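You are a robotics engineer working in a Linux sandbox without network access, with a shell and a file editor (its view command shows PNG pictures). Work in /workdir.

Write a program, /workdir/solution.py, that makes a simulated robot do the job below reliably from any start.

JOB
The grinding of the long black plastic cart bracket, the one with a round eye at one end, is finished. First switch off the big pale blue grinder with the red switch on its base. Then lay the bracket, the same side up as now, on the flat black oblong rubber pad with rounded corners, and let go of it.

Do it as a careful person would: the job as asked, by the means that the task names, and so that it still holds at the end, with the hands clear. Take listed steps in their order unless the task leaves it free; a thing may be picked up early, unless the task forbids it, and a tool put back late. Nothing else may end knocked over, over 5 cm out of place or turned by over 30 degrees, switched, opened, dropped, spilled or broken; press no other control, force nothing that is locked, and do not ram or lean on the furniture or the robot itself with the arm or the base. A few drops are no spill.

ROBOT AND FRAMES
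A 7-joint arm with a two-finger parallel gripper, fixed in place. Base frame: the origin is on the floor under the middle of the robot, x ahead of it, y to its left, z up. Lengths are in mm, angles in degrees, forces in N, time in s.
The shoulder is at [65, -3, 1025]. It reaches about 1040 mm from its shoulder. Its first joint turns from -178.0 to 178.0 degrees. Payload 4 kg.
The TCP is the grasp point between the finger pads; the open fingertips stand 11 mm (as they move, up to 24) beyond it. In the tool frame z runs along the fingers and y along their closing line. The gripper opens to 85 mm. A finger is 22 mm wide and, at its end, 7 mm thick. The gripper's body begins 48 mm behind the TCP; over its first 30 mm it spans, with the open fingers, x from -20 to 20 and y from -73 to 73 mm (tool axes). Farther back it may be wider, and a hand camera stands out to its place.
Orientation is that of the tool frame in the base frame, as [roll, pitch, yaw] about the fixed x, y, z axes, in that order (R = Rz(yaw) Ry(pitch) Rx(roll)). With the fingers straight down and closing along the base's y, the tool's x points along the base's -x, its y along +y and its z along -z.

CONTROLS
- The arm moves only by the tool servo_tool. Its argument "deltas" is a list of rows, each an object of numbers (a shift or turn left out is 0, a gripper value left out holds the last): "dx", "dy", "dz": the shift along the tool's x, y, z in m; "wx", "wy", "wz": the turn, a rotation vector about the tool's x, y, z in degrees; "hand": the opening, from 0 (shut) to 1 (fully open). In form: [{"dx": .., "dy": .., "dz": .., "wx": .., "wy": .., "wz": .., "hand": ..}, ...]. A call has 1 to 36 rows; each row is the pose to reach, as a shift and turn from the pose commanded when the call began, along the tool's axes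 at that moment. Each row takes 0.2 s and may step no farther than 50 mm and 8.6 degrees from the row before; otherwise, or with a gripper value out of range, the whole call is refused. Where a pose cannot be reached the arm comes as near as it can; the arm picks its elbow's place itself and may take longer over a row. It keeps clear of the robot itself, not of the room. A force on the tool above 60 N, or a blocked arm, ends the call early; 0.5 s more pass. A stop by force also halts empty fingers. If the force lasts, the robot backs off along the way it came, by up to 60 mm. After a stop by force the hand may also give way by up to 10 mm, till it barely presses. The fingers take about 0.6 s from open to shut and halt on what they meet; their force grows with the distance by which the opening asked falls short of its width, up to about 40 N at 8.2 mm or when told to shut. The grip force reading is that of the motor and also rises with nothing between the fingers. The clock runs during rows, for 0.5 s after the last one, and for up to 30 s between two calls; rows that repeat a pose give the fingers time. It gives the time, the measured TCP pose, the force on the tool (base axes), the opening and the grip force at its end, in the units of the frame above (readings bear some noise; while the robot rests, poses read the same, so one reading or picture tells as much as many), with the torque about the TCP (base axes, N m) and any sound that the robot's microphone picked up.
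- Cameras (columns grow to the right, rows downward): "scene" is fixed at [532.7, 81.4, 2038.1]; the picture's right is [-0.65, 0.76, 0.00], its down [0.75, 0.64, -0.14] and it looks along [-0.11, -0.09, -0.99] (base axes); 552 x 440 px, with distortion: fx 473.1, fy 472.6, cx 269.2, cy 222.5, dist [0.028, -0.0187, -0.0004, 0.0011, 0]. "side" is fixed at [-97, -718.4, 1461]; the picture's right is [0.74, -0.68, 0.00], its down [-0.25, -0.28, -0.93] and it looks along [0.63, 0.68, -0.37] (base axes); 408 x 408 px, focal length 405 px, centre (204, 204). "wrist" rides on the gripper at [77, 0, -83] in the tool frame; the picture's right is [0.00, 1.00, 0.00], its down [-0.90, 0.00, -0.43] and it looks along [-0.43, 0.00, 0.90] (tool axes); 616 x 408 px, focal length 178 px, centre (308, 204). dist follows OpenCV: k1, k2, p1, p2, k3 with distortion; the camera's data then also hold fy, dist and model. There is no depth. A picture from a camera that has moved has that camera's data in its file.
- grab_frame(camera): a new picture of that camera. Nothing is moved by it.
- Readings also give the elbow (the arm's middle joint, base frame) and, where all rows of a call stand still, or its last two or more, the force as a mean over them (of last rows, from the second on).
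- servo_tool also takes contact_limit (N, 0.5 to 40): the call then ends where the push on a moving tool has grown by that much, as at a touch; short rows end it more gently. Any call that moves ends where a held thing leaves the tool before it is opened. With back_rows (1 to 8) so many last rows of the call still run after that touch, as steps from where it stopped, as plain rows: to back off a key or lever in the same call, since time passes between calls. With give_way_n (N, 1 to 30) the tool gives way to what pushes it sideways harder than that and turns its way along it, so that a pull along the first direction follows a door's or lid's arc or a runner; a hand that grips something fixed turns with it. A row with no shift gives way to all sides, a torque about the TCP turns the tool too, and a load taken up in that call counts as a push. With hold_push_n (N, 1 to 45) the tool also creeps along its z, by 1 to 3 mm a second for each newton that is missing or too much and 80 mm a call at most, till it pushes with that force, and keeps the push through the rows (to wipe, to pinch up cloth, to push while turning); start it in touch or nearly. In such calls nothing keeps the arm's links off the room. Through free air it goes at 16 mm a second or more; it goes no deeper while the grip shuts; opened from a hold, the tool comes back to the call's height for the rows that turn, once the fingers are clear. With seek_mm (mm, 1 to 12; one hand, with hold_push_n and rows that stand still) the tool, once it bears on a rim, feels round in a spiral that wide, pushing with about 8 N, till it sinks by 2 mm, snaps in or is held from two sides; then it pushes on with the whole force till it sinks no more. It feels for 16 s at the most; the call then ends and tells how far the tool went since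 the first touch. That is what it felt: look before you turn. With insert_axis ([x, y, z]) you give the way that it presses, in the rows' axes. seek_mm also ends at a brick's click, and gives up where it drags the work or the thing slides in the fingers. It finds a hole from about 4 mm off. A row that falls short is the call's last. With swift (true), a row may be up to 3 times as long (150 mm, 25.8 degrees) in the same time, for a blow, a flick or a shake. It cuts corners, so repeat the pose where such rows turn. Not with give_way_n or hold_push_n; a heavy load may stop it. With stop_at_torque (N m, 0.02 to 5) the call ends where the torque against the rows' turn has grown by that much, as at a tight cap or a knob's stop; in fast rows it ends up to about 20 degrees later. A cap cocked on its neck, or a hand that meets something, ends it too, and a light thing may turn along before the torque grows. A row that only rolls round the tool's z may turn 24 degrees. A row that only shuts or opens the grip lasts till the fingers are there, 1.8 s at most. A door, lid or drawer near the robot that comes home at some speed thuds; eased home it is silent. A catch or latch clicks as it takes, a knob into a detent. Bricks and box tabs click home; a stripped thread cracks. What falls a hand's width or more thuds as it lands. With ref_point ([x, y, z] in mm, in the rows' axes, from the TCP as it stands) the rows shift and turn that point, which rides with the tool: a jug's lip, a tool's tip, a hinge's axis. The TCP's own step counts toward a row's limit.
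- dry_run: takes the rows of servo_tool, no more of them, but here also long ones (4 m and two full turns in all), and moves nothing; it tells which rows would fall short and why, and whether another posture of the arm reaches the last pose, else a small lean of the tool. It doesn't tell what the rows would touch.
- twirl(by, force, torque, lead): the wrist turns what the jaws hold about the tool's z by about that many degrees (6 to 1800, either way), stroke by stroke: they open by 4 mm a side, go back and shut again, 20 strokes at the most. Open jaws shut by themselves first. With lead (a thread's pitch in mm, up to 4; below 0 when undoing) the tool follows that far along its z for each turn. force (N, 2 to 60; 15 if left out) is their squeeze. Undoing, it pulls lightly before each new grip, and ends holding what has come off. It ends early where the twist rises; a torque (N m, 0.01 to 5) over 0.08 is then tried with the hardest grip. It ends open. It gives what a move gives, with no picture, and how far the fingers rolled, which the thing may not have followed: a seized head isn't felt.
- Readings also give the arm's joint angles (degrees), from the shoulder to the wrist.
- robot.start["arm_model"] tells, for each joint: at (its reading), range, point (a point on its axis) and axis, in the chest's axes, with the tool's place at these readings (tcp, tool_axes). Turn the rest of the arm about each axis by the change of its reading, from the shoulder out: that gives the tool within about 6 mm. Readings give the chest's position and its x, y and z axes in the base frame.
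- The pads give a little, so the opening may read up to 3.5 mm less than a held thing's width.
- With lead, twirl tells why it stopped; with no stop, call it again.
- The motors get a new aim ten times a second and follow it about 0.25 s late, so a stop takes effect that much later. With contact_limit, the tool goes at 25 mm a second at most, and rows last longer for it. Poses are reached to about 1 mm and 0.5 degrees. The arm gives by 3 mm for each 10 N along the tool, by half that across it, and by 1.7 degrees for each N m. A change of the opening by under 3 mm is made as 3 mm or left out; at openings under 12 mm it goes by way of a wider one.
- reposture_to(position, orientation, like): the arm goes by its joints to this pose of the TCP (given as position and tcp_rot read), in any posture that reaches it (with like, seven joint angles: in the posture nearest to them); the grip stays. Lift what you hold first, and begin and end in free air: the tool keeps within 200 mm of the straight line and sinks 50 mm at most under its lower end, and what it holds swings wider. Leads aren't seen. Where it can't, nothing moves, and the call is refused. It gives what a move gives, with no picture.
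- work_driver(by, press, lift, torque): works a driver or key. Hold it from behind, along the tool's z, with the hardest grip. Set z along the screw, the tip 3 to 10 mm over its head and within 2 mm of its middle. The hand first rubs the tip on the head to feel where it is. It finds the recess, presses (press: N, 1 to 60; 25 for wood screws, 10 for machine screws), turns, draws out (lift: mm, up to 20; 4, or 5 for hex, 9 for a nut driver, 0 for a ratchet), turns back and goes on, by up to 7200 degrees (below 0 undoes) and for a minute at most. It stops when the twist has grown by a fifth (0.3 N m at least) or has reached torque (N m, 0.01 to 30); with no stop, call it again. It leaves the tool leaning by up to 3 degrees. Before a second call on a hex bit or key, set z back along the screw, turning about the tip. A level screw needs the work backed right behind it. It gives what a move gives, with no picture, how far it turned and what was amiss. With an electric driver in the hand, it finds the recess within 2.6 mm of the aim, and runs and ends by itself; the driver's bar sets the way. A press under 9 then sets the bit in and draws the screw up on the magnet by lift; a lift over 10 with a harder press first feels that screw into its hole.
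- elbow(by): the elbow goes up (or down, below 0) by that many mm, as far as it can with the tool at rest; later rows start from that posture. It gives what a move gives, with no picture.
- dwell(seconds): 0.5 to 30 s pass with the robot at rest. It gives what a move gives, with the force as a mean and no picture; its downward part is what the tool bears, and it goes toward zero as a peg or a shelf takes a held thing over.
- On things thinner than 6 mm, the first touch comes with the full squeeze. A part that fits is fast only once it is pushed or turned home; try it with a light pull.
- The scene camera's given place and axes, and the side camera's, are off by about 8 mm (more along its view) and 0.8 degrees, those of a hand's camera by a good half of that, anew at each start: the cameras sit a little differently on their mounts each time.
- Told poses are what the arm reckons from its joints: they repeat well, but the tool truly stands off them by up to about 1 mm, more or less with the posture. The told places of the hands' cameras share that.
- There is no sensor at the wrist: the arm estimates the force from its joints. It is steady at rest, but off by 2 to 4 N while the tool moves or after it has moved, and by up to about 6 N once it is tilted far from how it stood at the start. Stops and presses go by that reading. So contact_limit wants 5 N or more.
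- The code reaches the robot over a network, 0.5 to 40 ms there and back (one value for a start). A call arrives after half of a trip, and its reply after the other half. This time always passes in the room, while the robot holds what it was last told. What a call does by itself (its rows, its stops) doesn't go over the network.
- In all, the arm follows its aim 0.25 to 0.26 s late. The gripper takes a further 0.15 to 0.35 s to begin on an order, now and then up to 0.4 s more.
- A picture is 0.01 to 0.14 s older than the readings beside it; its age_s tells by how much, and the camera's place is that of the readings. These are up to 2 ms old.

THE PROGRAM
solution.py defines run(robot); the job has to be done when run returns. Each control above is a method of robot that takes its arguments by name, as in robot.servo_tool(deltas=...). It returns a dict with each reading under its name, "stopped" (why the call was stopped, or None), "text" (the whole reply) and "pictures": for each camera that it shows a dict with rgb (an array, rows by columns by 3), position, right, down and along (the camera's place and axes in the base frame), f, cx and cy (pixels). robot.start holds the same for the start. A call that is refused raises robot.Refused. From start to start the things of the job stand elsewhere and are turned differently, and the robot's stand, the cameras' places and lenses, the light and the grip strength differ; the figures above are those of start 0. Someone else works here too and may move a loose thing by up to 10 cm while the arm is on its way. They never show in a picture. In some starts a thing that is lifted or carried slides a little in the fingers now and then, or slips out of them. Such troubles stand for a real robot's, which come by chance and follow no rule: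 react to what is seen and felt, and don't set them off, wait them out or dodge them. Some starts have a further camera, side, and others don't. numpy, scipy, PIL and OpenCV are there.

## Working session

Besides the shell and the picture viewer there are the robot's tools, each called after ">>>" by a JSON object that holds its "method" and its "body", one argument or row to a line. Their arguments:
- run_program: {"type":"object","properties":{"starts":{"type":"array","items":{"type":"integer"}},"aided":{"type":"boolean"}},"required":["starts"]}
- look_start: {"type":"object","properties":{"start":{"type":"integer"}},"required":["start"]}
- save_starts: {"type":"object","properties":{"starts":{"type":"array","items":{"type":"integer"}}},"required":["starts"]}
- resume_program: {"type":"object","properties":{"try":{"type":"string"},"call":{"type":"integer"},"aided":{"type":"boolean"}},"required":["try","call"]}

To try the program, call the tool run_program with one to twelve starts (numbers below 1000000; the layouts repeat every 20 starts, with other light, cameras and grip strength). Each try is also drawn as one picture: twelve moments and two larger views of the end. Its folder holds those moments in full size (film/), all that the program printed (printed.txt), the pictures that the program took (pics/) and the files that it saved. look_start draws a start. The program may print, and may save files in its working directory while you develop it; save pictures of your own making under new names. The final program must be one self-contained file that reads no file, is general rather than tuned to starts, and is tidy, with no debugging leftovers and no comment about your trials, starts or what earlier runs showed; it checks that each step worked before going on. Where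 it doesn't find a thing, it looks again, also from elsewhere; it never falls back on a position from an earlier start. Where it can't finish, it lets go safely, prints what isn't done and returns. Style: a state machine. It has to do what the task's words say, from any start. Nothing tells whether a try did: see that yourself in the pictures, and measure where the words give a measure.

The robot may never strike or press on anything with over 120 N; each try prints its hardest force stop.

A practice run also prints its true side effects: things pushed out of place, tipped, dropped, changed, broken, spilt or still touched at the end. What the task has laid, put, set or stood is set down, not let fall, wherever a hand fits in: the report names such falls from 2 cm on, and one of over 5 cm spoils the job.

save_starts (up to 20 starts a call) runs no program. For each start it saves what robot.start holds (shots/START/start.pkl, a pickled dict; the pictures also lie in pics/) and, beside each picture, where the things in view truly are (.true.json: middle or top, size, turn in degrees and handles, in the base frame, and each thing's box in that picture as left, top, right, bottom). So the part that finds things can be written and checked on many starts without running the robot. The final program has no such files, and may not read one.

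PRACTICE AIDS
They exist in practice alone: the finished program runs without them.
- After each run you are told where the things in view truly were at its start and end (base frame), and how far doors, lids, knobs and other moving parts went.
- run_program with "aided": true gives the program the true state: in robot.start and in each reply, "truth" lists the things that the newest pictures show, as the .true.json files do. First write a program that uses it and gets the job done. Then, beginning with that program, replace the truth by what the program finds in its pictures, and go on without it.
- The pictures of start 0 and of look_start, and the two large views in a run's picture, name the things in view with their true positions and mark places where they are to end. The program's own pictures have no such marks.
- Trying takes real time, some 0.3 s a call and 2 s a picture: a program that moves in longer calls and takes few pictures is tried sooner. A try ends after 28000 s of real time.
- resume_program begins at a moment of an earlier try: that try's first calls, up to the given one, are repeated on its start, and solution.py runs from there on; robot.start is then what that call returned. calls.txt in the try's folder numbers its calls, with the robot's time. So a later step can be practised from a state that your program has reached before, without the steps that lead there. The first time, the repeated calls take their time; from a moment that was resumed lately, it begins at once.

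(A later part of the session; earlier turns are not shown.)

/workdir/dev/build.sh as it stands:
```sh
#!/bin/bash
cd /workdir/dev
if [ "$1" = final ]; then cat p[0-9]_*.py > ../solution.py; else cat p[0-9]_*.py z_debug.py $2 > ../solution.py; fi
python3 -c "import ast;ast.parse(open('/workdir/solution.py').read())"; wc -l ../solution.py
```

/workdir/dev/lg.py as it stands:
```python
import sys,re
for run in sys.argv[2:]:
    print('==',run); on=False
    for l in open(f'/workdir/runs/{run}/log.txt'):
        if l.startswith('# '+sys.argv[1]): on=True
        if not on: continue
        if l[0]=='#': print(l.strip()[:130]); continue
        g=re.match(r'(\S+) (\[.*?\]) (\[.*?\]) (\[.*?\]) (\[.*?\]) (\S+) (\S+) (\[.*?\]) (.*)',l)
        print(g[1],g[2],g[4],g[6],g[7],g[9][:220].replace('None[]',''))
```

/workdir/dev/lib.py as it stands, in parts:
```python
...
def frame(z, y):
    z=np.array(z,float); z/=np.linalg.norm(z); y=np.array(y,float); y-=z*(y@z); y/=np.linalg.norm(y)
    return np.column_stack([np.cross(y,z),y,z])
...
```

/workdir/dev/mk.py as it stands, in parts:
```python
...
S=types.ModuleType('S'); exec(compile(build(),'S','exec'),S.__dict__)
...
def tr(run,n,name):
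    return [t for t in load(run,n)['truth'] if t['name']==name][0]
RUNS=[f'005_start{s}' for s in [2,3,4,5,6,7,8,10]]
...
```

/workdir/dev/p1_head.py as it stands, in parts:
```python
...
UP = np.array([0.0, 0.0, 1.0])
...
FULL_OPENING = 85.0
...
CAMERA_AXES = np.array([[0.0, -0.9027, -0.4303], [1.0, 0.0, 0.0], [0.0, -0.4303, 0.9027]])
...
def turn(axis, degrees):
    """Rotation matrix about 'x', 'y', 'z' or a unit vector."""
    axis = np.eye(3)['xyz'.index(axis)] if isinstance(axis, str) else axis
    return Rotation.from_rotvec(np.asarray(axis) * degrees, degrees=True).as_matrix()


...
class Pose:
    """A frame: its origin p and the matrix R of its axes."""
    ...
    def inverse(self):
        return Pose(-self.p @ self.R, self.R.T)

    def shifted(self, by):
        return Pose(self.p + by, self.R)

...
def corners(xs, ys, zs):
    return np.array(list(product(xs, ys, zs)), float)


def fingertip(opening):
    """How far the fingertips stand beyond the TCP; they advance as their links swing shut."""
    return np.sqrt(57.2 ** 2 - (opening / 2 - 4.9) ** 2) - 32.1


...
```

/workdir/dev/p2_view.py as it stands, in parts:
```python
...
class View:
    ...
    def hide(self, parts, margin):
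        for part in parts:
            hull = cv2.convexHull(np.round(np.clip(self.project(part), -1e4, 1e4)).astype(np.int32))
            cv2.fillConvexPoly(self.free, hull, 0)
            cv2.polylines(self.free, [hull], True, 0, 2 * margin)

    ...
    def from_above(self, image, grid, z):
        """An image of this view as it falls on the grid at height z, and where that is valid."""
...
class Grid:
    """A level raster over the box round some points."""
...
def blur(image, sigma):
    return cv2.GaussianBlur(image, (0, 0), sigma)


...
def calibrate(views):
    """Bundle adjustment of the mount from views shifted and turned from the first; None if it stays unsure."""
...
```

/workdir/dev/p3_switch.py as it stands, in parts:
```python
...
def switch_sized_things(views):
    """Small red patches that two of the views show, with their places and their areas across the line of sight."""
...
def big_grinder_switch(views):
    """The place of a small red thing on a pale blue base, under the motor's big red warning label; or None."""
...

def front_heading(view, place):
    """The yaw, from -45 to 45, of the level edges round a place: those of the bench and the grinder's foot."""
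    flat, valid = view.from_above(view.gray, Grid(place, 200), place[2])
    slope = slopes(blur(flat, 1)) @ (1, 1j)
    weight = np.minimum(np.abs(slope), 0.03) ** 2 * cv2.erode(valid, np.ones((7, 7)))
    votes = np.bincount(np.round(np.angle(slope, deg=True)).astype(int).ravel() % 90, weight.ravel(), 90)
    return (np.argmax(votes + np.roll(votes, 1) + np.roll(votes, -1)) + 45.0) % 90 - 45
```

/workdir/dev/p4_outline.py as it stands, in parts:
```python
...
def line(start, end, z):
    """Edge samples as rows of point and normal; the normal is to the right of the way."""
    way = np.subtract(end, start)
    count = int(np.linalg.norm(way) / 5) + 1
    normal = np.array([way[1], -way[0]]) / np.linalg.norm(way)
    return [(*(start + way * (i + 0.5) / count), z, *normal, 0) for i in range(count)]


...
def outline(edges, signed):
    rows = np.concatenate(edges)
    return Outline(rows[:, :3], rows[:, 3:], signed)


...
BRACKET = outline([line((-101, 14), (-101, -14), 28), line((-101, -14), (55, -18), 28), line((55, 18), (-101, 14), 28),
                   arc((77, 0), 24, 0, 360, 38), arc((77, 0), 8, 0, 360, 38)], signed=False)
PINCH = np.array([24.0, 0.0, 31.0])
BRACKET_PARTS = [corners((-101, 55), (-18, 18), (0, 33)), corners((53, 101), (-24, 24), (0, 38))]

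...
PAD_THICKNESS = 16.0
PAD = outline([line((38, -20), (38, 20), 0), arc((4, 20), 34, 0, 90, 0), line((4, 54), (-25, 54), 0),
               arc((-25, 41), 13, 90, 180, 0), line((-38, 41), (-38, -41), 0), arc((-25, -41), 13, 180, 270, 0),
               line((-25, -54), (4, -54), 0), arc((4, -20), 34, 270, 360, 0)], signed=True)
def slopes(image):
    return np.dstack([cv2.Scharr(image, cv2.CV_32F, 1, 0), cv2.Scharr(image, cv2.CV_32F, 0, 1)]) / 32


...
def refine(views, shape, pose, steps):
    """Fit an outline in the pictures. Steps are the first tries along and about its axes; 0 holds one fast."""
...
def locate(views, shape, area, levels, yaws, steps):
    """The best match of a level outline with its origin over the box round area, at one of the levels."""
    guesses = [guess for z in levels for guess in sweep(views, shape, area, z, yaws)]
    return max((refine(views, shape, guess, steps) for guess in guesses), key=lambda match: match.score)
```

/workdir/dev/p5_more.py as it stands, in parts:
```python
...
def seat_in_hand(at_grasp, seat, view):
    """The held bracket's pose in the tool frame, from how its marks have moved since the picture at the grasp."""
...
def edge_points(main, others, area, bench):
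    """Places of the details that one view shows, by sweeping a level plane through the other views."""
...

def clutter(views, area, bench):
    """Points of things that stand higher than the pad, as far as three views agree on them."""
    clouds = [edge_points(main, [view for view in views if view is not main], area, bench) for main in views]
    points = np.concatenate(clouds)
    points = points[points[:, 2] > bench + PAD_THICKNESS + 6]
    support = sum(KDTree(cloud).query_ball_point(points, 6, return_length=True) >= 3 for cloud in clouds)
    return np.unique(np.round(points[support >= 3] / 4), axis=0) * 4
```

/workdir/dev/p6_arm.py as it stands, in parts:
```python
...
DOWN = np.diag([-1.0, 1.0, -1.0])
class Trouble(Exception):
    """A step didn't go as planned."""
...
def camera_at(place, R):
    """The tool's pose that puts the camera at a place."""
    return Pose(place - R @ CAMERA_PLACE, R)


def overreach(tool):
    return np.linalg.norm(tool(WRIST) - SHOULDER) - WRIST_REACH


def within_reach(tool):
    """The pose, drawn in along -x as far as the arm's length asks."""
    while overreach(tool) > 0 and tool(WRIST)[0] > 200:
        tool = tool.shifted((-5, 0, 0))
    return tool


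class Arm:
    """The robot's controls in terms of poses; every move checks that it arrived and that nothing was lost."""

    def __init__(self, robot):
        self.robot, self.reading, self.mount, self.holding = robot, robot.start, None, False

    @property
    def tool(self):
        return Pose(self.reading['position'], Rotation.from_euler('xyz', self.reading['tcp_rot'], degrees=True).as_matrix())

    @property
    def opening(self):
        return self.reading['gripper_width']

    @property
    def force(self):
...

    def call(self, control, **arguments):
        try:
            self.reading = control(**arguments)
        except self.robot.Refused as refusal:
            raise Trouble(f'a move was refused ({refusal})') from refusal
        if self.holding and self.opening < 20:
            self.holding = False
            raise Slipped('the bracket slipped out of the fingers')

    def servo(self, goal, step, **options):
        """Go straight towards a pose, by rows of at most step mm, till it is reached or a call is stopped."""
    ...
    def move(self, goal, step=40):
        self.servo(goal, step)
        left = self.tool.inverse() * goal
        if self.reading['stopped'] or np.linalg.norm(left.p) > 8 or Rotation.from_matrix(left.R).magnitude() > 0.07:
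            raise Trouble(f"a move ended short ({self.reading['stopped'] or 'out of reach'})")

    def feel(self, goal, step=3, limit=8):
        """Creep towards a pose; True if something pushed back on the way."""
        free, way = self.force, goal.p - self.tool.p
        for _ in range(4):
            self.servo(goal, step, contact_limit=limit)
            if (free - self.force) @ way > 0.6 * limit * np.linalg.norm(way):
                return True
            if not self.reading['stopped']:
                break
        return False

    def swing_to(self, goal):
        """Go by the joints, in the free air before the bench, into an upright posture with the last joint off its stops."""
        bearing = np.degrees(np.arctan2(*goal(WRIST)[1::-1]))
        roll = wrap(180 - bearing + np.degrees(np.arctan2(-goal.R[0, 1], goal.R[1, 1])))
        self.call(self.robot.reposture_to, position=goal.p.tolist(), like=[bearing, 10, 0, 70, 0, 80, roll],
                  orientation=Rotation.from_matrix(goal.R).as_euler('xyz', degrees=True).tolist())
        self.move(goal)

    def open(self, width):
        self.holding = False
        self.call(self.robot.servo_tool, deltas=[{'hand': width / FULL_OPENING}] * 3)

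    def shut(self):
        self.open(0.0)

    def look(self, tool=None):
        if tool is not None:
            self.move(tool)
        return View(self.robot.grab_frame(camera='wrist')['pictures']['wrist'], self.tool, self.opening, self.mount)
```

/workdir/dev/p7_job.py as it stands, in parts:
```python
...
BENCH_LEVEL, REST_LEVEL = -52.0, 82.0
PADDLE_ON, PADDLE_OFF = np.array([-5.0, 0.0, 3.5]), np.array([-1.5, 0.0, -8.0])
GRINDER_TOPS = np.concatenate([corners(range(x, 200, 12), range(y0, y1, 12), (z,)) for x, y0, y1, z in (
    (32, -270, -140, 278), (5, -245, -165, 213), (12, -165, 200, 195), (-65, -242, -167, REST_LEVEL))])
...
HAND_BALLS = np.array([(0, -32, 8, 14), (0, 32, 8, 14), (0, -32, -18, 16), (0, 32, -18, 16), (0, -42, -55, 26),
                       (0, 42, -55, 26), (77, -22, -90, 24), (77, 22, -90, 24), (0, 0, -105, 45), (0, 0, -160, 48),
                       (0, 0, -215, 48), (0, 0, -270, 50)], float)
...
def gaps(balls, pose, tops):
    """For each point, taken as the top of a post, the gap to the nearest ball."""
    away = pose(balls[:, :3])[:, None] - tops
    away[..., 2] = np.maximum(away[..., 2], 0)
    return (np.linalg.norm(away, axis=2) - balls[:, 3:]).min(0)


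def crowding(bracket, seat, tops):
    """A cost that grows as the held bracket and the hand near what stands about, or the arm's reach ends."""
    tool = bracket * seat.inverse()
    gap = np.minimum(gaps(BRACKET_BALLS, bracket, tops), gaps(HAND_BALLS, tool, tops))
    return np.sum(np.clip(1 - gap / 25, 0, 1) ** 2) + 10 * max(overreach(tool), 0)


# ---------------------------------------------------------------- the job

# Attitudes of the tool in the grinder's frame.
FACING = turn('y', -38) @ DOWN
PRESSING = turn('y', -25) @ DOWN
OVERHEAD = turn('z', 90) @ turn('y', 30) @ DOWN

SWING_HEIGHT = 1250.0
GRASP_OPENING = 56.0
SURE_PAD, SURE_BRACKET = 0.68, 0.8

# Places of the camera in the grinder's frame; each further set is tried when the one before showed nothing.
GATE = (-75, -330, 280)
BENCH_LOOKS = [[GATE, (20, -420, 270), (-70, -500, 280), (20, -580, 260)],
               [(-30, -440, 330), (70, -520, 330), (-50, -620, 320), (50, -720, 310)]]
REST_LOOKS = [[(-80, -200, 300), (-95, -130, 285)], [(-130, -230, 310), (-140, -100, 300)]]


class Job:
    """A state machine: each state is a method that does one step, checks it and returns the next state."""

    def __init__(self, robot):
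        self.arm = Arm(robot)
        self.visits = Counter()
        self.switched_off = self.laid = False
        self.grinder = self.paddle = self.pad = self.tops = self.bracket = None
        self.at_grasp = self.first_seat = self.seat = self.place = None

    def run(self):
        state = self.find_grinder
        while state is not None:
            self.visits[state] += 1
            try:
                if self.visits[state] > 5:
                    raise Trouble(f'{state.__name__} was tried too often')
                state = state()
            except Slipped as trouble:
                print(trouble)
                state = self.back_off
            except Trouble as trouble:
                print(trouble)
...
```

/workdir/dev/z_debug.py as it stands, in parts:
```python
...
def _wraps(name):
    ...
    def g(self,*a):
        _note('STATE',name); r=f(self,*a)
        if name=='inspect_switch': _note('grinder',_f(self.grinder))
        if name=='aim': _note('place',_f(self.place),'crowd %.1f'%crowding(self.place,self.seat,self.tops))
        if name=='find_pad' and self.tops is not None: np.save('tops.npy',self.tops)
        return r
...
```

>>> {"method": "run_program", "body": {
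  "starts": [5,12],
  "aided": true
}}

```text
start 5: the program ran to its end; ended at 110 s after 75 calls; force stops 0; side effects: none; picture: runs/007_start5/film.png
truly, at the start (base frame, mm): big grinder switch middle [623.0, 225.0, 952.0], turned to 25.0 degrees (shut -25.0, open 25.0); cracked cart bracket middle [575.0, 21.0, 1053.0], turned -90.0 degrees; rubber pad middle [663.0, -416.0, 908.0], turned -98.0 degrees; drill bit middle [598.0, -181.0, 902.0], turned 6.0 degrees; drill bit middle [600.0, -187.0, 902.0], turned 6.0 degrees; drill bit middle [601.0, -194.0, 902.0], turned 6.0 degrees; drill bit middle [602.0, -200.0, 902.0], turned 6.0 degrees; drill bit middle [603.0, -207.0, 902.0], turned 6.0 degrees; drill bit middle [604.0, -214.0, 902.0], turned 6.0 degrees; drill bit middle [606.0, -220.0, 902.0], turned 6.0 degrees
truly, at the end (base frame, mm): big grinder switch middle [623.0, 225.0, 942.0], turned to -24.9 degrees (shut -25.0, open 25.0); cracked cart bracket middle [652.0, -418.0, 935.0], turned -104.0 degrees; rubber pad middle [663.0, -416.0, 908.0], turned -98.0 degrees; drill bit middle [606.0, -220.0, 902.0], turned 6.0 degrees; drill bit middle [604.0, -214.0, 902.0], turned 6.0 degrees; drill bit middle [603.0, -207.0, 902.0], turned 6.0 degrees; drill bit middle [602.0, -200.0, 902.0], turned 6.0 degrees; drill bit middle [601.0, -194.0, 902.0], turned 6.0 degrees; drill bit middle [600.0, -187.0, 902.0], turned 6.0 degrees; drill bit middle [598.0, -181.0, 902.0], turned 6.0 degrees; tin can middle [799.0, -424.0, 967.0], turned -90.0 degrees; welding rod stub middle [794.0, -425.0, 941.0], turned -81.0 degrees; hex nut middle [711.0, -202.0, 909.0], turned 17.0 degrees; welding rod stub middle [798.0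, -424.0, 939.0], turned -89.0 degrees; steel shim middle [786.0, -320.0, 901.0], turned -66.0 degrees; shallow tin middle [720.0, -194.0, 915.0], turned -90.0 degrees
truly, parts that move: big grinder switch turns from -25 (shut) to 25 (open) degrees: 25 at the start, -24.9 to 25 on the way, -24.9 at the end; big grinder right eye shield turns from -48 (shut) to 160 (open) degrees: 160 at the start, 160 to 160 on the way, 160 at the end; big grinder left eye shield turns from -48 (shut) to 160 (open) degrees: -48 at the start, -48 to -48 on the way, -48 at the end; coarse grinding wheel turns from 0 (shut) to 360 (open) degrees: 470316 at the start, 470316 to 1.35088e+06 on the way, 1.35088e+06 at the end; fine grinding wheel turns from 0 (shut) to 360 (open) degrees: 513738 at the start, 513738 to 1.34087e+06 on the way, 1.34087e+06 at the end; small grinding wheel turns from 0 (shut) to 360 (open) degrees: 0 at the start, 0 to 0 on the way, 0 at the end; small grinder right eye shield turns from -48 (shut) to 160 (open) degrees: 160 at the start, 160 to 160 on the way, 160 at the end
Done.

start 12: the program ran to its end; ended at 160 s after 129 calls; force stops 0; side effects: bracket is still touched; picture: runs/007_start12/film.png
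truly, at the start (base frame, mm): big grinder switch middle [573.0, 225.0, 952.0], turned to 25.0 degrees (shut -25.0, open 25.0); cracked cart bracket middle [525.0, 21.0, 1053.0], turned -90.0 degrees; rubber pad middle [578.0, -321.0, 908.0], turned -49.0 degrees; big grinder right eye shield middle [661.0, 20.0, 1199.0], turned to 160.0 degrees (shut -48.0, open 160.0); coarse grinding wheel middle [670.0, 20.0, 1062.0], turned to 128631.5 degrees (shut 0.0, open 360.0); backing pad middle [585.0, -22.0, 912.0], turned -90.0 degrees; drill bit middle [548.0, -181.0, 902.0], turned 6.0 degrees; drill bit middle [550.0, -187.0, 902.0], turned 6.0 degrees; drill bit middle [551.0, -194.0, 902.0], turned 6.0 degrees; drill bit middle [552.0, -201.0, 902.0], turned 6.0 degrees; drill bit middle [553.0, -207.0, 902.0], turned 6.0 degrees; drill bit middle [554.0, -214.0, 902.0], turned 6.0 degrees; drill bit middle [556.0, -220.0, 902.0], turned 6.0 degrees
truly, at the end (base frame, mm): big grinder switch middle [573.0, 225.0, 942.0], turned to -24.9 degrees (shut -25.0, open 25.0); cracked cart bracket middle [538.0, -258.0, 1067.0], turned -100.0 degrees; rubber pad middle [578.0, -321.0, 908.0], turned -49.0 degrees; drill bit middle [556.0, -220.0, 902.0], turned 6.0 degrees; drill bit middle [554.0, -214.0, 902.0], turned 6.0 degrees; drill bit middle [553.0, -207.0, 902.0], turned 6.0 degrees; drill bit middle [552.0, -201.0, 902.0], turned 6.0 degrees; drill bit middle [551.0, -194.0, 902.0], turned 6.0 degrees; drill bit middle [550.0, -187.0, 902.0], turned 6.0 degrees; drill bit middle [548.0, -181.0, 902.0], turned 6.0 degrees; hex nut middle [661.0, -202.0, 909.0], turned 17.0 degrees; shallow tin middle [670.0, -194.0, 915.0], turned -90.0 degrees; washer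 middle [682.0, -192.0, 905.0], turned -149.0 degrees; brass cap middle [724.0, -139.0, 904.0], turned -90.0 degrees; steel shim middle [735.0, -320.0, 901.0], turned -66.0 degrees; backing pad middle [585.0, -22.0, 912.0], turned -90.0 degrees
truly, parts that move: big grinder switch turns from -25 (shut) to 25 (open) degrees: 25 at the start, -24.9 to 25 on the way, -24.9 at the end; big grinder right eye shield turns from -48 (shut) to 160 (open) degrees: 160 at the start, 160 to 160 on the way, 160 at the end; coarse grinding wheel turns from 0 (shut) to 360 (open) degrees: 128632 at the start, 128632 to 1.07746e+06 on the way, 1.07746e+06 at the end; big grinder left eye shield turns from -48 (shut) to 160 (open) degrees: -48 at the start, -48 to -48 on the way, -48 at the end; fine grinding wheel turns from 0 (shut) to 360 (open) degrees: 292229 at the start, 292229 to 1.0644e+06 on the way, 1.0644e+06 at the end; small grinder right eye shield turns from -48 (shut) to 160 (open) degrees: 160 at the start, 160 to 160 on the way, 160 at the end; small grinding wheel turns from 0 (shut) to 360 (open) degrees: 0 at the start, 0 to 0 on the way, 0 at the end
aim was tried too often
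Not done: laying the bracket on the pad.
```

```bash
cd /workdir; python3 dev/lg.py STATE 007_start5 | cut -c1-210; python3 dev/lg.py "STATE aim" 007_start12 | head -40 | cut -c1-230
```

```text
== 007_start5
# STATE find_grinder
1.2 [299.8, -205.6, 1250.3] [-0.7, -0.3, 0.0] 85.0 0.1 
14.9 [300.4, 169.8, 1250.0] [-1.2, -0.4, -0.3] 85.0 0.1 
15.7 [299.9, 170.3, 1250.3] [0.7, -0.8, 0.1] 85.0 0.0 
16.6 [331.6, 170.0, 1190.8] [-1.2, 0.9, 2.3] 85.0 0.1 
# view 0 [('cracked ', [575.0, 21.0, 1053.0], -90.0, 0), ('rubber p', [663.0, -416.0, 908.0], -98.0, 0)]
17.7 [333.4, 250.3, 1191.3] [-1.5, -2.5, 2.1] 85.0 0.1 
# view 1 [('cracked ', [575.0, 21.0, 1053.0], -90.0, 0), ('rubber p', [663.0, -416.0, 908.0], -98.0, 0)]
18.6 [331.7, 329.6, 1190.3] [-1.9, -0.5, 2.4] 85.0 0.1 
# view 2 [('cracked ', [575.0, 21.0, 1053.0], -90.0, 0), ('rubber p', [663.0, -416.0, 908.0], -98.0, 0)]
# big_grinder_switch [618.1, 228.6, 954.2]
# STATE calibrate_camera
21.0 [505.9, 229.3, 1062.1] [0.5, 0.5, 2.6] 85.0 0.2 
# view 3 [('cracked ', [575.0, 21.0, 1053.0], -90.0, 0), ('rubber p', [663.0, -416.0, 908.0], -98.0, 0)]
21.9 [505.5, 278.9, 1062.4] [-0.4, -1.5, 0.0] 85.0 0.0 
# view 4 [('cracked ', [575.0, 21.0, 1053.0], -90.0, 0), ('rubber p', [663.0, -416.0, 908.0], -98.0, 0)]
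25.1 [498.7, 199.1, 1047.1] [-1.4, -1.8, 1.7] 85.0 0.1 
# view 5 [('cracked ', [575.0, 21.0, 1053.0], -90.0, 0), ('rubber p', [663.0, -416.0, 908.0], -98.0, 0)]
28.2 [485.7, 164.4, 1061.1] [-2.1, 2.1, 1.0] 85.0 0.0 
# view 6 [('cracked ', [575.0, 21.0, 1053.0], -90.0, 0), ('rubber p', [663.0, -416.0, 908.0], -98.0, 0)]
# calibrate [-2.91, 1.78, 0.48, -0.15, -0.11, -0.31]
# STATE inspect_switch
30.1 [564.0, 198.6, 1012.2] [0.0, -2.3, 2.1] 85.0 0.0 
# view 7 [('cracked ', [575.0, 21.0, 1053.0], -90.0, 0), ('rubber p', [663.0, -416.0, 908.0], -98.0, 0)]
32.0 [566.5, 297.8, 1012.4] [-2.7, 0.3, -0.3] 85.0 0.0 
# view 8 [('cracked ', [575.0, 21.0, 1053.0], -90.0, 0), ('rubber p', [663.0, -416.0, 908.0], -98.0, 0)]
# switch_sized_things [([617.6, 224.6, 956.2], 136)]
# grinder [622.6, 224.6, 952.7] yaw 0.0 tilt 0.0
# STATE press_switch
34.9 [565.8, 298.7, 1012.4] [0.6, -0.2, -0.3] 0.0 35.1 None['mean force: [-2.49, 0.32, -0.31]']
36.0 [552.6, 224.8, 1015.3] [-0.1, 0.8, 0.2] 0.0 35.4 
37.1 [597.9, 224.2, 998.5] [-0.5, 1.2, 0.9] 0.0 35.3 
39.0 [598.7, 224.1, 966.5] [-0.3, -0.2, 2.3] 0.0 35.1 None['heard: click']
40.1 [591.8, 225.2, 1000.6] [-0.8, -0.6, 0.4] 0.0 35.4 
41.0 [552.0, 224.6, 1014.8] [1.3, -0.3, -1.5] 0.0 35.0 
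42.9 [552.1, 224.9, 1014.5] [-0.5, -1.4, 1.5] 85.0 0.0 None['mean force: [0.09, -1.09, 0.61]']
# STATE inspect_switch
43.8 [564.9, 194.5, 1014.6] [-1.3, 0.0, -0.9] 85.0 0.0 
# view 9 [('cracked ', [575.0, 21.0, 1053.0], -90.0, 0), ('rubber p', [663.0, -416.0, 908.0], -98.0, 0)]
45.0 [564.9, 294.3, 1013.2] [-0.4, 0.2, 0.4] 85.0 0.0 
# view 10 [('cracked ', [575.0, 21.0, 1053.0], -90.0, 0), ('rubber p', [663.0, -416.0, 908.0], -98.0, 0)]
# switch_sized_things [([623.0, 224.2, 944.1], 317)]
# grinder [624.5, 224.2, 952.1] yaw 0.0 tilt 0.0
# STATE leave_switch
46.6 [423.5, 253.1, 1101.6] [1.4, -1.4, 0.1] 85.0 0.0 
47.9 [386.0, 224.0, 1250.3] [0.2, 1.6, 1.5] 85.0 0.1 
59.7 [394.4, -105.9, 1250.0] [-0.8, 1.0, 1.0] 85.0 0.1 
60.4 [394.3, -105.7, 1250.1] [-0.9, 1.0, 1.0] 85.0 0.1 
# STATE find_pad
62.9 [549.6, -80.6, 1122.4] [-1.6, 3.9, -0.6] 85.0 0.0 
# view 11 [('cracked ', [575.0, 21.0, 1053.0], -90.0, 0), ('rubber p', [663.0, -416.0, 908.0], -98.0, 0)]
64.2 [644.5, -171.2, 1110.4] [-3.4, 2.0, 2.6] 85.0 0.2 
# view 12 [('cracked ', [575.0, 21.0, 1053.0], -90.0, 0), ('rubber p', [663.0, -416.0, 908.0], -98.0, 0)]
65.7 [554.2, -251.5, 1120.6] [-0.1, 1.9, -0.4] 85.0 0.0 
# view 13 [('cracked ', [575.0, 21.0, 1053.0], -90.0, 0), ('rubber p', [663.0, -416.0, 908.0], -98.0, 0)]
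67.8 [645.7, -330.2, 1101.6] [-1.7, 1.3, -0.1] 85.0 0.0 
# view 14 [('cracked ', [575.0, 21.0, 1053.0], -90.0, 0), ('rubber p', [663.0, -416.0, 908.0], -98.0, 0)]
# locate pad 0.96 [662.6, -416.0, 916.2] yaw -100.6 tilt 0.0
# STATE find_bracket
73.2 [550.1, -80.5, 1120.8] [-0.9, -0.4, 1.1] 85.0 0.0 
75.2 [545.5, 46.9, 1139.3] [-1.2, 1.5, -0.4] 85.0 0.2 
# view 15 [('cracked ', [575.0, 21.0, 1053.0], -90.0, 0), ('rubber p', [663.0, -416.0, 908.0], -98.0, 0)]
76.2 [529.4, 119.1, 1126.3] [-0.1, 0.6, 1.2] 85.0 0.0 
# view 16 [('cracked ', [575.0, 21.0, 1053.0], -90.0, 0), ('rubber p', [663.0, -416.0, 908.0], -98.0, 0)]
# locate bracket 0.91 [575.3, 21.4, 1033.0] yaw 90.0 tilt 0.0
# STATE grasp
78.8 [528.7, 120.4, 1126.4] [-0.5, -0.5, 0.6] 56.2 0.1 None['mean force: [0.47, -0.57, 1.14]']
79.8 [575.6, 74.7, 1115.9] [-1.5, 1.9, 0.8] 56.2 0.1 
# view 17 [('cracked ', [575.0, 21.0, 1053.0], -90.0, 0), ('rubber p', [663.0, -416.0, 908.0], -98.0, 0)]
# refine bracket 0.89 [575.4, 21.2, 1033.0] yaw 90.1 tilt 0.0
82.7 [575.2, 45.5, 1064.0] [-0.4, 1.3, -0.2] 56.2 0.0 
84.7 [575.1, 45.7, 1064.1] [-0.3, 1.3, -0.2] 35.9 43.5 None['mean force: [-0.34, 1.35, -0.17]']
# view 18 [('cracked ', [575.0, 21.0, 1053.0], -90.0, 0), ('rubber p', [663.0, -416.0, 908.0], -98.0, 0)]
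# STATE lift
85.9 [575.6, 45.2, 1078.1] [-1.6, 1.5, -2.8] 35.9 43.6 
87.0 [570.9, 45.5, 1078.6] [-1.5, 1.8, -1.0] 35.9 43.8 
89.1 [570.5, -151.3, 1077.9] [-1.1, 1.2, -1.8] 35.9 43.6 
90.6 [624.8, -205.6, 1013.2] [-1.4, 2.3, -0.8] 35.9 43.3 
# STATE aim
93.1 [627.7, -354.9, 992.4] [-1.8, 0.8, -0.3] 35.9 43.2 
# view 19 [('cracked ', [622.0, -375.0, 977.0], -105.0, 3), ('rubber p', [663.0, -416.0, 908.0], -98.0, 0)]
# seat_in_hand 0.90 [3.4, -0.0, -2.0] yaw 0.0 tilt 3.2
# refine pad 0.93 [663.4, -416.5, 916.2] yaw -98.7 tilt 0.0
# place [651.7, -418.2, 916.2] yaw 75.0 tilt 0.0 crowd 0.2
# STATE set_down
94.6 [656.2, -398.5, 969.6] [-2.2, 2.6, -1.4] 35.9 42.3 
# view 20 [('cracked ', [651.0, -419.0, 955.0], -105.0, 0), ('rubber p', [663.0, -416.0, 908.0], -98.0, 0)]
# seat_in_hand 0.90 [3.5, -0.0, -2.3] yaw 0.0 tilt 3.0
95.9 [657.0, -397.2, 959.0] [-1.9, 2.7, -0.7] 35.9 42.7 
98.7 [657.2, -397.3, 949.2] [-0.4, 1.3, 3.0] 35.9 42.2 stopped in row 10: the force on the tool changed by as much as was asked; the commanded pose now lies on the row's line, as far along as the tool got["stop
100.5 [657.1, -397.3, 949.1] [0.3, 1.2, 3.3] 35.9 42.7 stopped in row 5: the force on the tool changed by as much as was asked; the commanded pose now lies on the row's line, as far along as the tool got["stopp
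102.0 [657.4, -397.0, 948.3] [-1.4, 2.1, 9.9] 35.9 43.3 
# STATE release
102.7 [657.4, -397.0, 948.4] [-1.2, 2.0, 9.1] 35.9 42.4 
105.0 [657.2, -397.2, 949.3] [-1.7, 1.2, -0.2] 56.2 0.1 None['mean force: [-1.4, 1.22, -0.25]']
106.5 [667.6, -355.2, 1009.0] [-0.3, -0.2, 0.4] 56.2 0.0 
108.1 [667.5, -355.3, 1009.0] [-0.2, -0.1, 0.7] 84.6 0.0 None['mean force: [-0.26, -0.2, 0.64]']
# STATE check_result
109.3 [661.8, -343.5, 1060.0] [-1.9, 1.6, 0.6] 84.6 0.1 
# view 21 [('cracked ', [652.0, -418.0, 935.0], -104.0, 0), ('rubber p', [663.0, -416.0, 908.0], -98.0, 0)]
110.4 [592.5, -352.6, 1071.8] [-1.5, 1.0, 2.4] 84.6 0.1 
# view 22 [('cracked ', [652.0, -418.0, 935.0], -104.0, 0), ('rubber p', [663.0, -416.0, 908.0], -98.0, 0)]
# locate bracket 0.95 [652.8, -417.7, 916.8] yaw 75.7 tilt 0.5
# refine pad 0.95 [662.2, -416.6, 916.2] yaw -100.6 tilt 0.0
== 007_start12
# STATE aim
78.2 [626.0, -280.1, 990.9] [-0.8, 1.3, -1.2] 36.0 39.4 
# view 19 [('cracked ', [622.0, -304.0, 981.0], -100.0, 0), ('rubber p', [578.0, -321.0, 908.0], -49.0, 0)]
# seat_in_hand 0.92 [-0.0, 0.0, -0.4] yaw 0.0 tilt 0.2
# refine pad 0.67 [576.8, -320.1, 914.5] yaw -52.9 tilt 0.0
# place [576.5, -326.1, 914.5] yaw 80.0 tilt 0.0 crowd 0.1
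# STATE set_down
79.5 [582.3, -302.3, 965.6] [-0.3, -0.4, -2.5] 36.0 39.8 
# view 20 [('cracked ', [578.0, -326.0, 955.0], -100.0, 0), ('rubber p', [578.0, -321.0, 908.0], -49.0, 0)]
# seat_in_hand 0.93 [0.1, 0.0, 0.4] yaw 0.0 tilt 0.1
80.9 [581.2, -303.6, 955.3] [0.1, -1.1, -0.1] 36.0 39.1 
83.5 [581.6, -302.9, 944.9] [-0.5, -0.5, 1.8] 36.0 39.3 stopped in row 10: the force on the tool changed by as much as was asked; the commanded pose now lies on the row's line, as far along as the tool got["stopped in row 10: the 
85.2 [581.9, -302.8, 944.8] [-0.6, -0.5, 2.9] 36.0 39.6 stopped in row 5: the force on the tool changed by as much as was asked; the commanded pose now lies on the row's line, as far along as the tool got["stopped in row 5: the fo
86.8 [581.8, -302.6, 944.8] [0.4, -0.9, 3.8] 36.0 39.4 stopped in row 5: the force on the tool changed by as much as was asked; the commanded pose now lies on the row's line, as far along as the tool got["stopped in row 5: the for
88.5 [581.8, -302.6, 944.7] [-0.1, 0.0, 2.2] 36.0 40.0 stopped in row 5: the force on the tool changed by as much as was asked; the commanded pose now lies on the row's line, as far along as the tool got["stopped in row 5: the for
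89.6 [582.1, -301.3, 989.7] [0.5, 0.2, -2.9] 36.0 39.7 
# STATE follow_pad
91.1 [640.2, -252.7, 1074.6] [1.3, 0.1, -2.7] 36.0 39.7 
# view 21 [('cracked ', [636.0, -276.0, 1065.0], -100.0, 0), ('rubber p', [578.0, -321.0, 908.0], -49.0, 0)]
# seat_in_hand 0.90 [-0.0, 0.0, -1.1] yaw 0.0 tilt 0.6
92.6 [542.3, -234.7, 1077.8] [-1.2, -0.6, -1.2] 36.0 40.1 
# view 22 [('cracked ', [538.0, -258.0, 1068.0], -100.0, 1), ('rubber p', [578.0, -321.0, 908.0], -49.0, 0)]
# seat_in_hand 0.93 [0.0, -0.0, -0.6] yaw 0.0 tilt 0.4
# locate pad 0.77 [577.7, -320.6, 914.5] yaw -52.5 tilt 0.0
# STATE aim
95.3 [627.7, -279.7, 990.3] [-0.2, 0.1, -0.9] 36.0 39.0 
# view 23 [('cracked ', [624.0, -303.0, 980.0], -100.0, 0), ('rubber p', [578.0, -321.0, 908.0], -49.0, 0)]
# seat_in_hand 0.92 [0.0, -0.0, -0.4] yaw 0.0 tilt 0.3
# refine pad 0.69 [576.4, -320.5, 914.5] yaw -52.6 tilt 0.0
# place [576.9, -325.5, 914.5] yaw 80.0 tilt 0.0 crowd 0.0
# STATE set_down
96.6 [582.2, -301.2, 966.4] [-0.5, -0.4, -0.7] 36.0 39.7 
# view 24 [('cracked ', [578.0, -325.0, 956.0], -100.0, 0), ('rubber p', [578.0, -321.0, 908.0], -49.0, 0)]
# seat_in_hand 0.92 [0.1, 0.0, 0.4] yaw 0.0 tilt 0.0
97.9 [581.8, -301.7, 954.6] [-2.7, -0.1, -1.4] 36.0 39.2 
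100.5 [582.2, -302.6, 945.1] [-0.8, 0.6, 1.1] 36.0 39.3 stopped in row 10: the force on the tool changed by as much as was asked; the commanded pose now lies on the row's line, as far along as the tool got["stopped in row 10: the 
102.1 [582.0, -302.5, 945.1] [-0.8, -0.1, 1.3] 36.0 39.7 stopped in row 5: the force on the tool changed by as much as was asked; the commanded pose now lies on the row's line, as far along as the tool got["stopped in row 5: the f
103.7 [581.9, -302.2, 945.1] [-0.5, -0.8, 2.2] 36.0 39.5 stopped in row 5: the force on the tool changed by as much as was asked; the commanded pose now lies on the row's line, as far along as the tool got["stopped in row 5: the f
105.3 [581.9, -302.2, 945.0] [-0.4, -0.5, 1.9] 36.0 40.1 stopped in row 5: the force on the tool changed by as much as was asked; the commanded pose now lies on the row's line, as far along as the tool got["stopped in row 5: the fException ignored on flushing sys.stdout:
BrokenPipeError: [Errno 32] Broken pipe
```

```bash
cd /workdir/dev; python3 - <<'E'
s=open('p6_arm.py').read()
a=s.index("    def feel("); b=s.index("    def swing_to")
s=s[:a]+'''    def feel(self, goal, step):
        """Creep towards a pose; True if it is stopped twice at one place, which noise in the force doesn't do."""
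        stop = np.inf
        while True:
            self.servo(goal, step, contact_limit=8)
            if not self.reading['stopped']:
                return False
            left = np.linalg.norm(goal.p - self.tool.p)
            if left > stop - 2:
                return True
            stop = left

'''+s[b:]
a=s.index("    @property\n    def force"); b=s.index("    def call(")
s=s[:a]+s[b:]
open('p6_arm.py','w').write(s)

s=open('p7_job.py').read()
s=s[:s.index("# ---------------------------------------------------------------- the job")]+'''# ---------------------------------------------------------------- the job

# Attitudes of the tool in the grinder's frame.
FACING = turn('y', -38) @ DOWN
PRESSING = turn('y', -25) @ DOWN
OVERHEAD = turn('z', 90) @ turn('y', 30) @ DOWN

SWING_HEIGHT = 1250.0
GRASP_OPENING = 56.0
SURE_PAD, SURE_BRACKET = 0.68, 0.8
MOST_VISITS = 5

# Places of the camera in the grinder's frame; a further set is tried when the one before showed nothing.
GATE = (-75, -330, 280)
BENCH_LOOKS = [[GATE, (20, -420, 270), (-70, -500, 280), (20, -580, 260)],
               [(-30, -440, 330), (70, -520, 330), (-50, -620, 320), (50, -720, 310)]]
REST_LOOKS = [[(-80, -200, 300), (-95, -130, 285)], [(-130, -230, 310), (-140, -100, 300)]]


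class Job:
    """A state machine: each state is a method that does one step, checks it and returns the next state."""

    def __init__(self, robot):
        self.arm = Arm(robot)
        self.visits = Counter()
        self.switched_off = self.laid = False
        self.grinder = self.pad = self.bracket = self.place = None
        self.tops = self.at_grasp = self.first_seat = self.seat = None

    def run(self):
        state = self.find_grinder
        while state is not None:
            self.visits[state] += 1
            try:
                if self.visits[state] > MOST_VISITS:
                    raise Trouble(f'too many tries at {state.__name__}')
                state = state()
            except Slipped as trouble:
                print(trouble)
                state = self.back_off
            except Trouble as trouble:
                print(trouble)
                state = self.give_up
        if not self.switched_off:
            print('Not done: the grinder is not switched off.')
        print('Done.' if self.laid else 'Not done: the bracket is not laid on the pad.')

    # ---- the switch

    def find_grinder(self):
        arm = self.arm
        for y, heading in ((250, 0), (-200, -25), (420, 25), (130, 10), (-400, -50)):
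            attitude = turn('z', heading) @ FACING
            stations = [camera_at(np.array([220, y + side, 1210]), attitude) for side in (-80, 0, 80)]
            arm.servo(Pose([min(arm.tool.p[0], 300), arm.tool.p[1], SWING_HEIGHT], arm.tool.R), 40)
            arm.swing_to(Pose([300, stations[0].p[1], SWING_HEIGHT], attitude))
            paddle = big_grinder_switch([arm.look(station) for station in stations])
            if paddle is not None:
                self.grinder = Pose(paddle - PADDLE_ON, turn('z', heading))
                return self.calibrate_camera
        raise Trouble('the big grinder was not found')

    def calibrate_camera(self):
        rolled = FACING @ turn(CAMERA_AXES[:, 2], 60)
        for eye in np.array([(-230, 0, 130), (-260, -40, 160), (-240, 40, 170)]):
            shots = [(eye, FACING), (eye + (0, 50, 0), FACING), (eye, rolled), (eye, turn('z', -35) @ FACING)]
            views = [self.arm.look(self.grinder * camera_at(*shot)) for shot in shots]
            self.arm.mount = calibrate(views)
            if self.arm.mount is not None:
                self.grinder = squared_up(self.grinder, views[0])
                return self.inspect_switch
        raise Trouble('the camera could not be calibrated')

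    def inspect_switch(self):
        """Seen from the front and above, the paddle shows only its end when on, and its whole top when off."""
        for eyes in np.array([[(-170, -30, 80), (-170, 70, 80)], [(-195, -45, 95), (-195, 45, 95)]]):
            views = [self.arm.look(self.grinder * camera_at(eye, FACING)) for eye in eyes]
            paddles = [thing for thing in switch_sized_things(views) if np.linalg.norm(thing.place - self.grinder.p) < 45]
            if len(paddles) == 1:
                self.switched_off = paddles[0].area > 235
                offset = PADDLE_OFF if self.switched_off else PADDLE_ON
                self.grinder = Pose(paddles[0].place - self.grinder.R @ offset, self.grinder.R)
                return self.leave_switch if self.switched_off else self.press_switch
        raise Trouble('the switch was not found from close by')

    def press_switch(self):
        def tip_at(*place):
            return self.grinder * Pose(place - fingertip(0) * PRESSING[:, 2], PRESSING)

        arm = self.arm
        x = (-14, -10, -17)[(self.visits[self.press_switch] - 1) % 3]
        arm.shut()
        arm.move(tip_at(-60, 0, 40))
        arm.move(tip_at(x, 0, 24), step=20)
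        arm.servo(tip_at(x, 0, -9), 5, contact_limit=15)
        arm.move(tip_at(-20, 0, 25), step=20)
        arm.move(tip_at(-60, 0, 40))
        arm.open(FULL_OPENING)
        return self.inspect_switch

    def leave_switch(self):
        height = SWING_HEIGHT - self.grinder.p[2]
        self.arm.move(self.grinder * Pose((-200, 30, 150), FACING))
        self.arm.move(self.grinder * Pose((-240, 0, height), FACING))
        self.arm.swing_to(self.grinder * Pose((-230, -330, height), OVERHEAD))
        return self.find_pad

    # ---- finding the pad and the bracket

    def glide(self, goal):
        """Move the empty hand above the bench, round the grinder's corner if the way leads past it."""
        gate = camera_at(np.array(GATE), OVERHEAD)
        along = self.grinder.inverse()([self.arm.tool.p, goal.p])[:, 1] - gate.p[1]
        if along.min() < -20 and along.max() > 20:
            self.arm.move(self.grinder * gate)
        self.arm.move(goal)

    def look_down(self, places):
        views = []
        for place in places:
            self.glide(within_reach(self.grinder * camera_at(np.array(place), OVERHEAD)))
            views.append(self.arm.look())
        return views

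    def find_pad(self):
        area = self.grinder(corners((-70, 350), (-850, -280), (BENCH_LEVEL + PAD_THICKNESS,)))
        for places in BENCH_LOOKS:
            views = self.look_down(places)
            if self.bracket is not None:
                mask_bracket(views, self.bracket)
            match = locate(views, PAD, area, area[:1, 2], range(0, 360, 6), (2, 2, 2, 0, 0, 2))
            if match.score > SURE_PAD:
                self.pad = match.pose
                self.tops = np.concatenate([clutter(views, self.pad), self.grinder(GRINDER_TOPS)])
                return self.find_bracket if self.bracket is None else self.grasp
        raise Trouble('the pad was not found')

    def find_bracket(self):
        area = self.grinder(corners((-110, 0), (-310, -100), (REST_LEVEL,)))
        for places in REST_LOOKS:
            match = locate(self.look_down(places), BRACKET, area, area[:1, 2], range(0, 360, 3), (2, 2, 3, 0, 0, 1.5))
            if match.score > SURE_BRACKET:
                self.bracket = match.pose
                return self.grasp
        return self.search_bench

    def search_bench(self):
        """For a bracket that is no longer on the tool rest."""
        area = self.grinder(corners((-70, 250), (-800, -150), (BENCH_LEVEL,)))
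        for places in BENCH_LOOKS:
            views = self.look_down(places)
            match = locate(views, BRACKET, area, area[0, 2] + np.array([0, 9, 18]), range(0, 360, 3), (2, 2, 3, 2, 3, 1.5))
            if match.score > SURE_BRACKET:
                if match.pose.tilt > 20 or not ribs_up(views, match.pose):
                    raise Trouble('the bracket no longer lies with the same side up')
                self.bracket = match.pose
                return self.find_pad
        raise Trouble('the bracket was not found')

    # ---- moving the bracket

    def on_rest(self):
        return self.grinder.inverse()(self.bracket.p)[2] > REST_LEVEL - 20

    def choose_grip(self):
        """The tool's pose on the bracket: across its balance point, leaning towards the eye as far as there is room."""
        grips = [Pose(PINCH, turn('y', lean) @ DOWN) for lean in (30, 15, 0)]
        if self.on_rest():
            return grips[0]
        free = [grip for grip in grips if overreach(self.bracket * grip * HOVER) < 0
                and np.sum(gaps(HAND_BALLS, self.bracket * grip, self.tops) < 0) < 4]
        if not free:
            raise Trouble('the hand has no room where the bracket lies')
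        return free[0]

    def grasp(self):
        arm, grip = self.arm, self.choose_grip()
        arm.open(GRASP_OPENING)
        if not self.on_rest():
            self.glide(within_reach((self.bracket * grip * HOVER).shifted(90 * UP)))
        self.glide(self.bracket * grip * HOVER)
        match = refine([arm.look()], BRACKET, self.bracket, (2, 2, 0, 0, 0, 1))
        if match.score < SURE_BRACKET or np.linalg.norm(match.pose.p - self.bracket.p) > 8:
            return self.back_off
        self.bracket = match.pose
        if arm.feel(self.bracket * grip, 5) and np.linalg.norm(arm.tool.p - self.bracket(PINCH)) > 5:
            return self.back_off
        arm.shut()
        if not 28 < arm.opening < 42:
            return self.back_off
        self.at_grasp = arm.look()
        self.first_seat = self.seat = arm.tool.inverse() * self.bracket
        self.place = self.choose_place()
        arm.holding = True
        return self.lift

    def let_go(self):
        self.arm.open(GRASP_OPENING)
        self.arm.move(within_reach(self.arm.tool * Pose((0, 0, -80))), step=20)
        self.arm.open(FULL_OPENING)

    def back_off(self):
        self.let_go()
        self.bracket = None
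        return self.find_bracket

    def lift(self):
        """Off the tool rest, the hand leans away from the wheel's guards till it is past them."""
        arm, grinder = self.arm, self.grinder
        arm.move(arm.tool.shifted(14 * UP), step=5)
        if self.on_rest():
            held = grinder.inverse() * arm.tool
            leaning = Pose(held.p + (-5, 0, 0), turn('y', -20) @ held.R)
            arm.move(grinder * leaning)
            arm.move(grinder * Pose((leaning.p[0], -375, leaning.p[2]), leaning.R), step=25)
            arm.move(grinder * Pose((0, -430, 60), held.R), step=25)
        else:
            self.carry_to(self.bracket.shifted(70 * UP))
        return self.aim

    def choose_place(self):
        """The bracket's pose on the pad that leaves most room, nearest to the pad's middle and the bench's line."""
        def candidate(yaw, x, y):
            return Pose(self.pad.p, self.grinder.R @ turn('z', 90 + yaw)) * Pose((x - 5, y, 0))

        def cost(choice):
            yaw, x, y = choice
            return crowding(candidate(*choice), self.seat, tops) + (yaw / 25) ** 2 + (x ** 2 + y ** 2) / 8 ** 2

        tops = self.tops[np.linalg.norm((self.tops - self.pad.p)[:, :2], axis=1) < 260]
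        return candidate(*min(product(range(-60, 61, 5), (-12, -6, 0, 6, 12), (-10, 0, 10)), key=cost))

    def carry_to(self, bracket):
        self.arm.move(within_reach(bracket * self.seat.inverse()), step=25)

    def look_past_bracket(self):
        """A view with the held bracket masked; it also tells how far that has slid in the fingers."""
        view = self.arm.look()
        match = seat_in_hand(self.at_grasp, self.first_seat, view)
        if match.score > 0.5:
            self.seat = match.pose
        mask_bracket([view], view.tool * self.seat)
        return view

    def aim(self):
        """Make sure from close by that the pad still lies where it was seen."""
        beside = [self.place * Pose((30, side, 45)) for side in (-40, 40)]
        self.carry_to(min(beside, key=lambda pose: round(crowding(pose, self.seat, self.tops))))
        match = refine([self.look_past_bracket()], PAD, self.pad, (2, 2, 0, 0, 0, 2))
        if match.score < 0.5 or np.linalg.norm(match.pose.p - self.pad.p) > 7:
            return self.follow_pad
        return self.set_down

    def follow_pad(self):
        """Find a pad that has been moved, without putting the bracket down."""
        views = []
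        for along, side in ((60, -50), (60, 50), (130, 0), (0, 70)):
            self.carry_to(self.place * Pose((along, side, 130)))
            views.append(self.look_past_bracket())
            if len(views) % 2 == 0:
                match = locate(views, PAD, [self.pad.p - 130, self.pad.p + 130], self.pad.p[2:], range(0, 360, 6),
                               (2, 2, 0, 0, 0, 2))
                if match.score > SURE_PAD:
                    self.pad = match.pose
                    self.place = self.choose_place()
                    return self.aim
        raise Trouble('the pad was not found again')

    def set_down(self):
        arm = self.arm
        self.carry_to(self.place.shifted(20 * UP))
        self.look_past_bracket()
        goal = self.place * self.seat.inverse()
        arm.move(goal.shifted(10 * UP), step=5)
        if not arm.feel(goal.shifted(-9 * UP), 2) or arm.tool.p[2] > goal.p[2] + 7:
            self.carry_to(self.place.shifted(45 * UP))
            return self.follow_pad
        self.bracket = arm.tool * self.seat
        self.let_go()
        return self.check_result

    def check_result(self):
        x, y, _ = self.grinder.inverse()(self.bracket.p)
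        views = self.look_down([(x + 10, y + 50, 220), (x - 60, y + 40, 230)])
        bracket = locate(views, BRACKET, [self.bracket.p - 30, self.bracket.p + 30], self.pad.p[2:],
                         self.bracket.yaw + np.arange(-15, 16, 3), (2, 2, 3, 0, 2, 1.5))
        mask_bracket(views, bracket.pose)
        pad = locate(views, PAD, [self.pad.p - 30, self.pad.p + 30], self.pad.p[2:], range(0, 360, 6), (2, 2, 0, 0, 0, 2))
        off = pad.pose.inverse()(bracket.pose.p)
        self.laid = (bracket.score > SURE_BRACKET and pad.score > 0.5 and np.hypot(*off[:2]) < 28
                     and abs(off[2]) < 6 and bracket.pose.tilt < 6)
        return None if self.laid else self.search_bench

    def give_up(self):
        """Set a held bracket down where it was taken or where it was to go, whichever is nearer, and let go."""
        arm = self.arm
        try:
            if arm.holding:
                spot = min((pose * self.seat.inverse() for pose in (self.bracket, self.place)),
                           key=lambda pose: np.linalg.norm(pose.p - arm.tool.p))
                arm.move(spot.shifted(14 * UP), step=20)
                if not arm.feel(spot.shifted(-(PAD_THICKNESS + 10) * UP), 2):
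                    raise Trouble('nothing bears the bracket')
                self.let_go()
        except Trouble as trouble:
            print(f'The hand could not be cleared: {trouble}')
        return None


def run(robot):
    Job(robot).run()
'''
s=s.replace("GRASP_OPENING = 56.0\n","GRASP_OPENING = 56.0\nHOVER = Pose((0, 0, -60))\n")
open('p7_job.py','w').write(s)

s=open('p3_switch.py').read()
a=s.index("def front_heading")
s=s[:a]+'''def squared_up(grinder, view):
    """The grinder's frame, turned onto the nearest level edges round it: those of its foot and of the bench."""
    flat, valid = view.from_above(view.gray, Grid(grinder.p, 200), grinder.p[2])
    slope = slopes(blur(flat, 1)) @ (1, 1j)
    weight = np.minimum(np.abs(slope), 0.03) ** 2 * cv2.erode(valid, np.ones((7, 7)))
    votes = np.bincount(np.round(np.angle(slope, deg=True) - grinder.yaw + 45).astype(int).ravel() % 90, weight.ravel(), 90)
    return grinder * Pose(np.zeros(3), turn('z', np.argmax(np.convolve(votes, (1, 2, 1), 'same')) - 45))
'''
open('p3_switch.py','w').write(s)

s=open('p4_outline.py').read()
s=s.replace("BRACKET_PARTS =","""RIBS = outline([line(*[(x, y + side) for x in (-20, 50)][::int(np.sign(side))], 32) for y in (-11, 11) for side in (-1.5, 1.5)],
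               signed=False)
BRACKET_PARTS =""")
s+='''

def ribs_up(views, bracket):
    """Whether the bracket shows the two ribs of its upper side."""
    return refine(views, RIBS, bracket, (0, 0.5, 0, 0, 0, 0)).score > 0.5


def mask_bracket(views, bracket):
    for view in views:
        view.hide([bracket(part) for part in BRACKET_PARTS], 3)
'''
open('p4_outline.py','w').write(s)

s=open('p5_more.py').read()
a=s.index("def clutter")
s=s[:a]+'''def clutter(views, pad):
    """Points of things round the pad that stand higher than it, as far as three views agree on them."""
    area, bench = [pad.p - 300, pad.p + 300], pad.p[2] - PAD_THICKNESS
    clouds = [edge_points(main, [view for view in views if view is not main], area, bench) for main in views]
    points = np.concatenate(clouds)
    points = points[(points[:, 2] > pad.p[2] + 6) & (np.abs(pad.inverse()(points)[:, :2]) > (46, 62)).any(1)]
    support = sum(KDTree(cloud).query_ball_point(points, 6, return_length=True) >= 3 for cloud in clouds)
    return np.unique(np.round(points[support >= 3] / 4), axis=0) * 4
'''
open('p5_more.py','w').write(s)
s=open('z_debug.py').read()
s=s.replace("if name=='aim':","if name=='aim' or (name=='grasp' and self.place):")
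open('z_debug.py','w').write(s)
E
cat > t14.py <<'E'
from mk import *
for run in RUNS:
    out=[]
    for names in (['e1','e2'],['p0','p1','p2'],):
        V=views(run,names)
        t=tr(run,'e2','cracked cart bracket'); P=S.Pose(np.array(t['centre'])-[0,0,19],S.turn('z',t['yaw']+180))
        P=S.refine(V,S.BRACKET,P,(2,2,3,0,0,1)).pose if len(names)==2 else P
        out.append(round(S.refine(V,S.RIBS,P,(0,.5,0,0,0,0)).score,2))
    V=views(run,['e1','e2']); out.append(round(S.refine(V,S.RIBS,P*S.Pose([-60,0,-4]),(0,.5,0,0,0,0)).score,2))
    print(run,out)
E
python3 t14.py; ./build.sh
```

```text
005_start2 [np.float64(0.97), np.float64(0.21), np.float64(0.56)]
005_start3 [np.float64(0.96), np.float64(0.36), np.float64(0.57)]
005_start4 [np.float64(0.93), np.float64(0.24), np.float64(0.55)]
005_start5 [np.float64(0.88), np.float64(0.33), np.float64(0.48)]
005_start6 [np.float64(0.88), np.float64(0.22), np.float64(0.55)]
005_start7 [np.float64(0.95), np.float64(0.16), np.float64(0.52)]
005_start8 [np.float64(0.94), np.float64(0.36), np.float64(0.5)]
005_start10 [np.float64(0.94), np.float64(0.17), np.float64(0.55)]
992 ../solution.py
```

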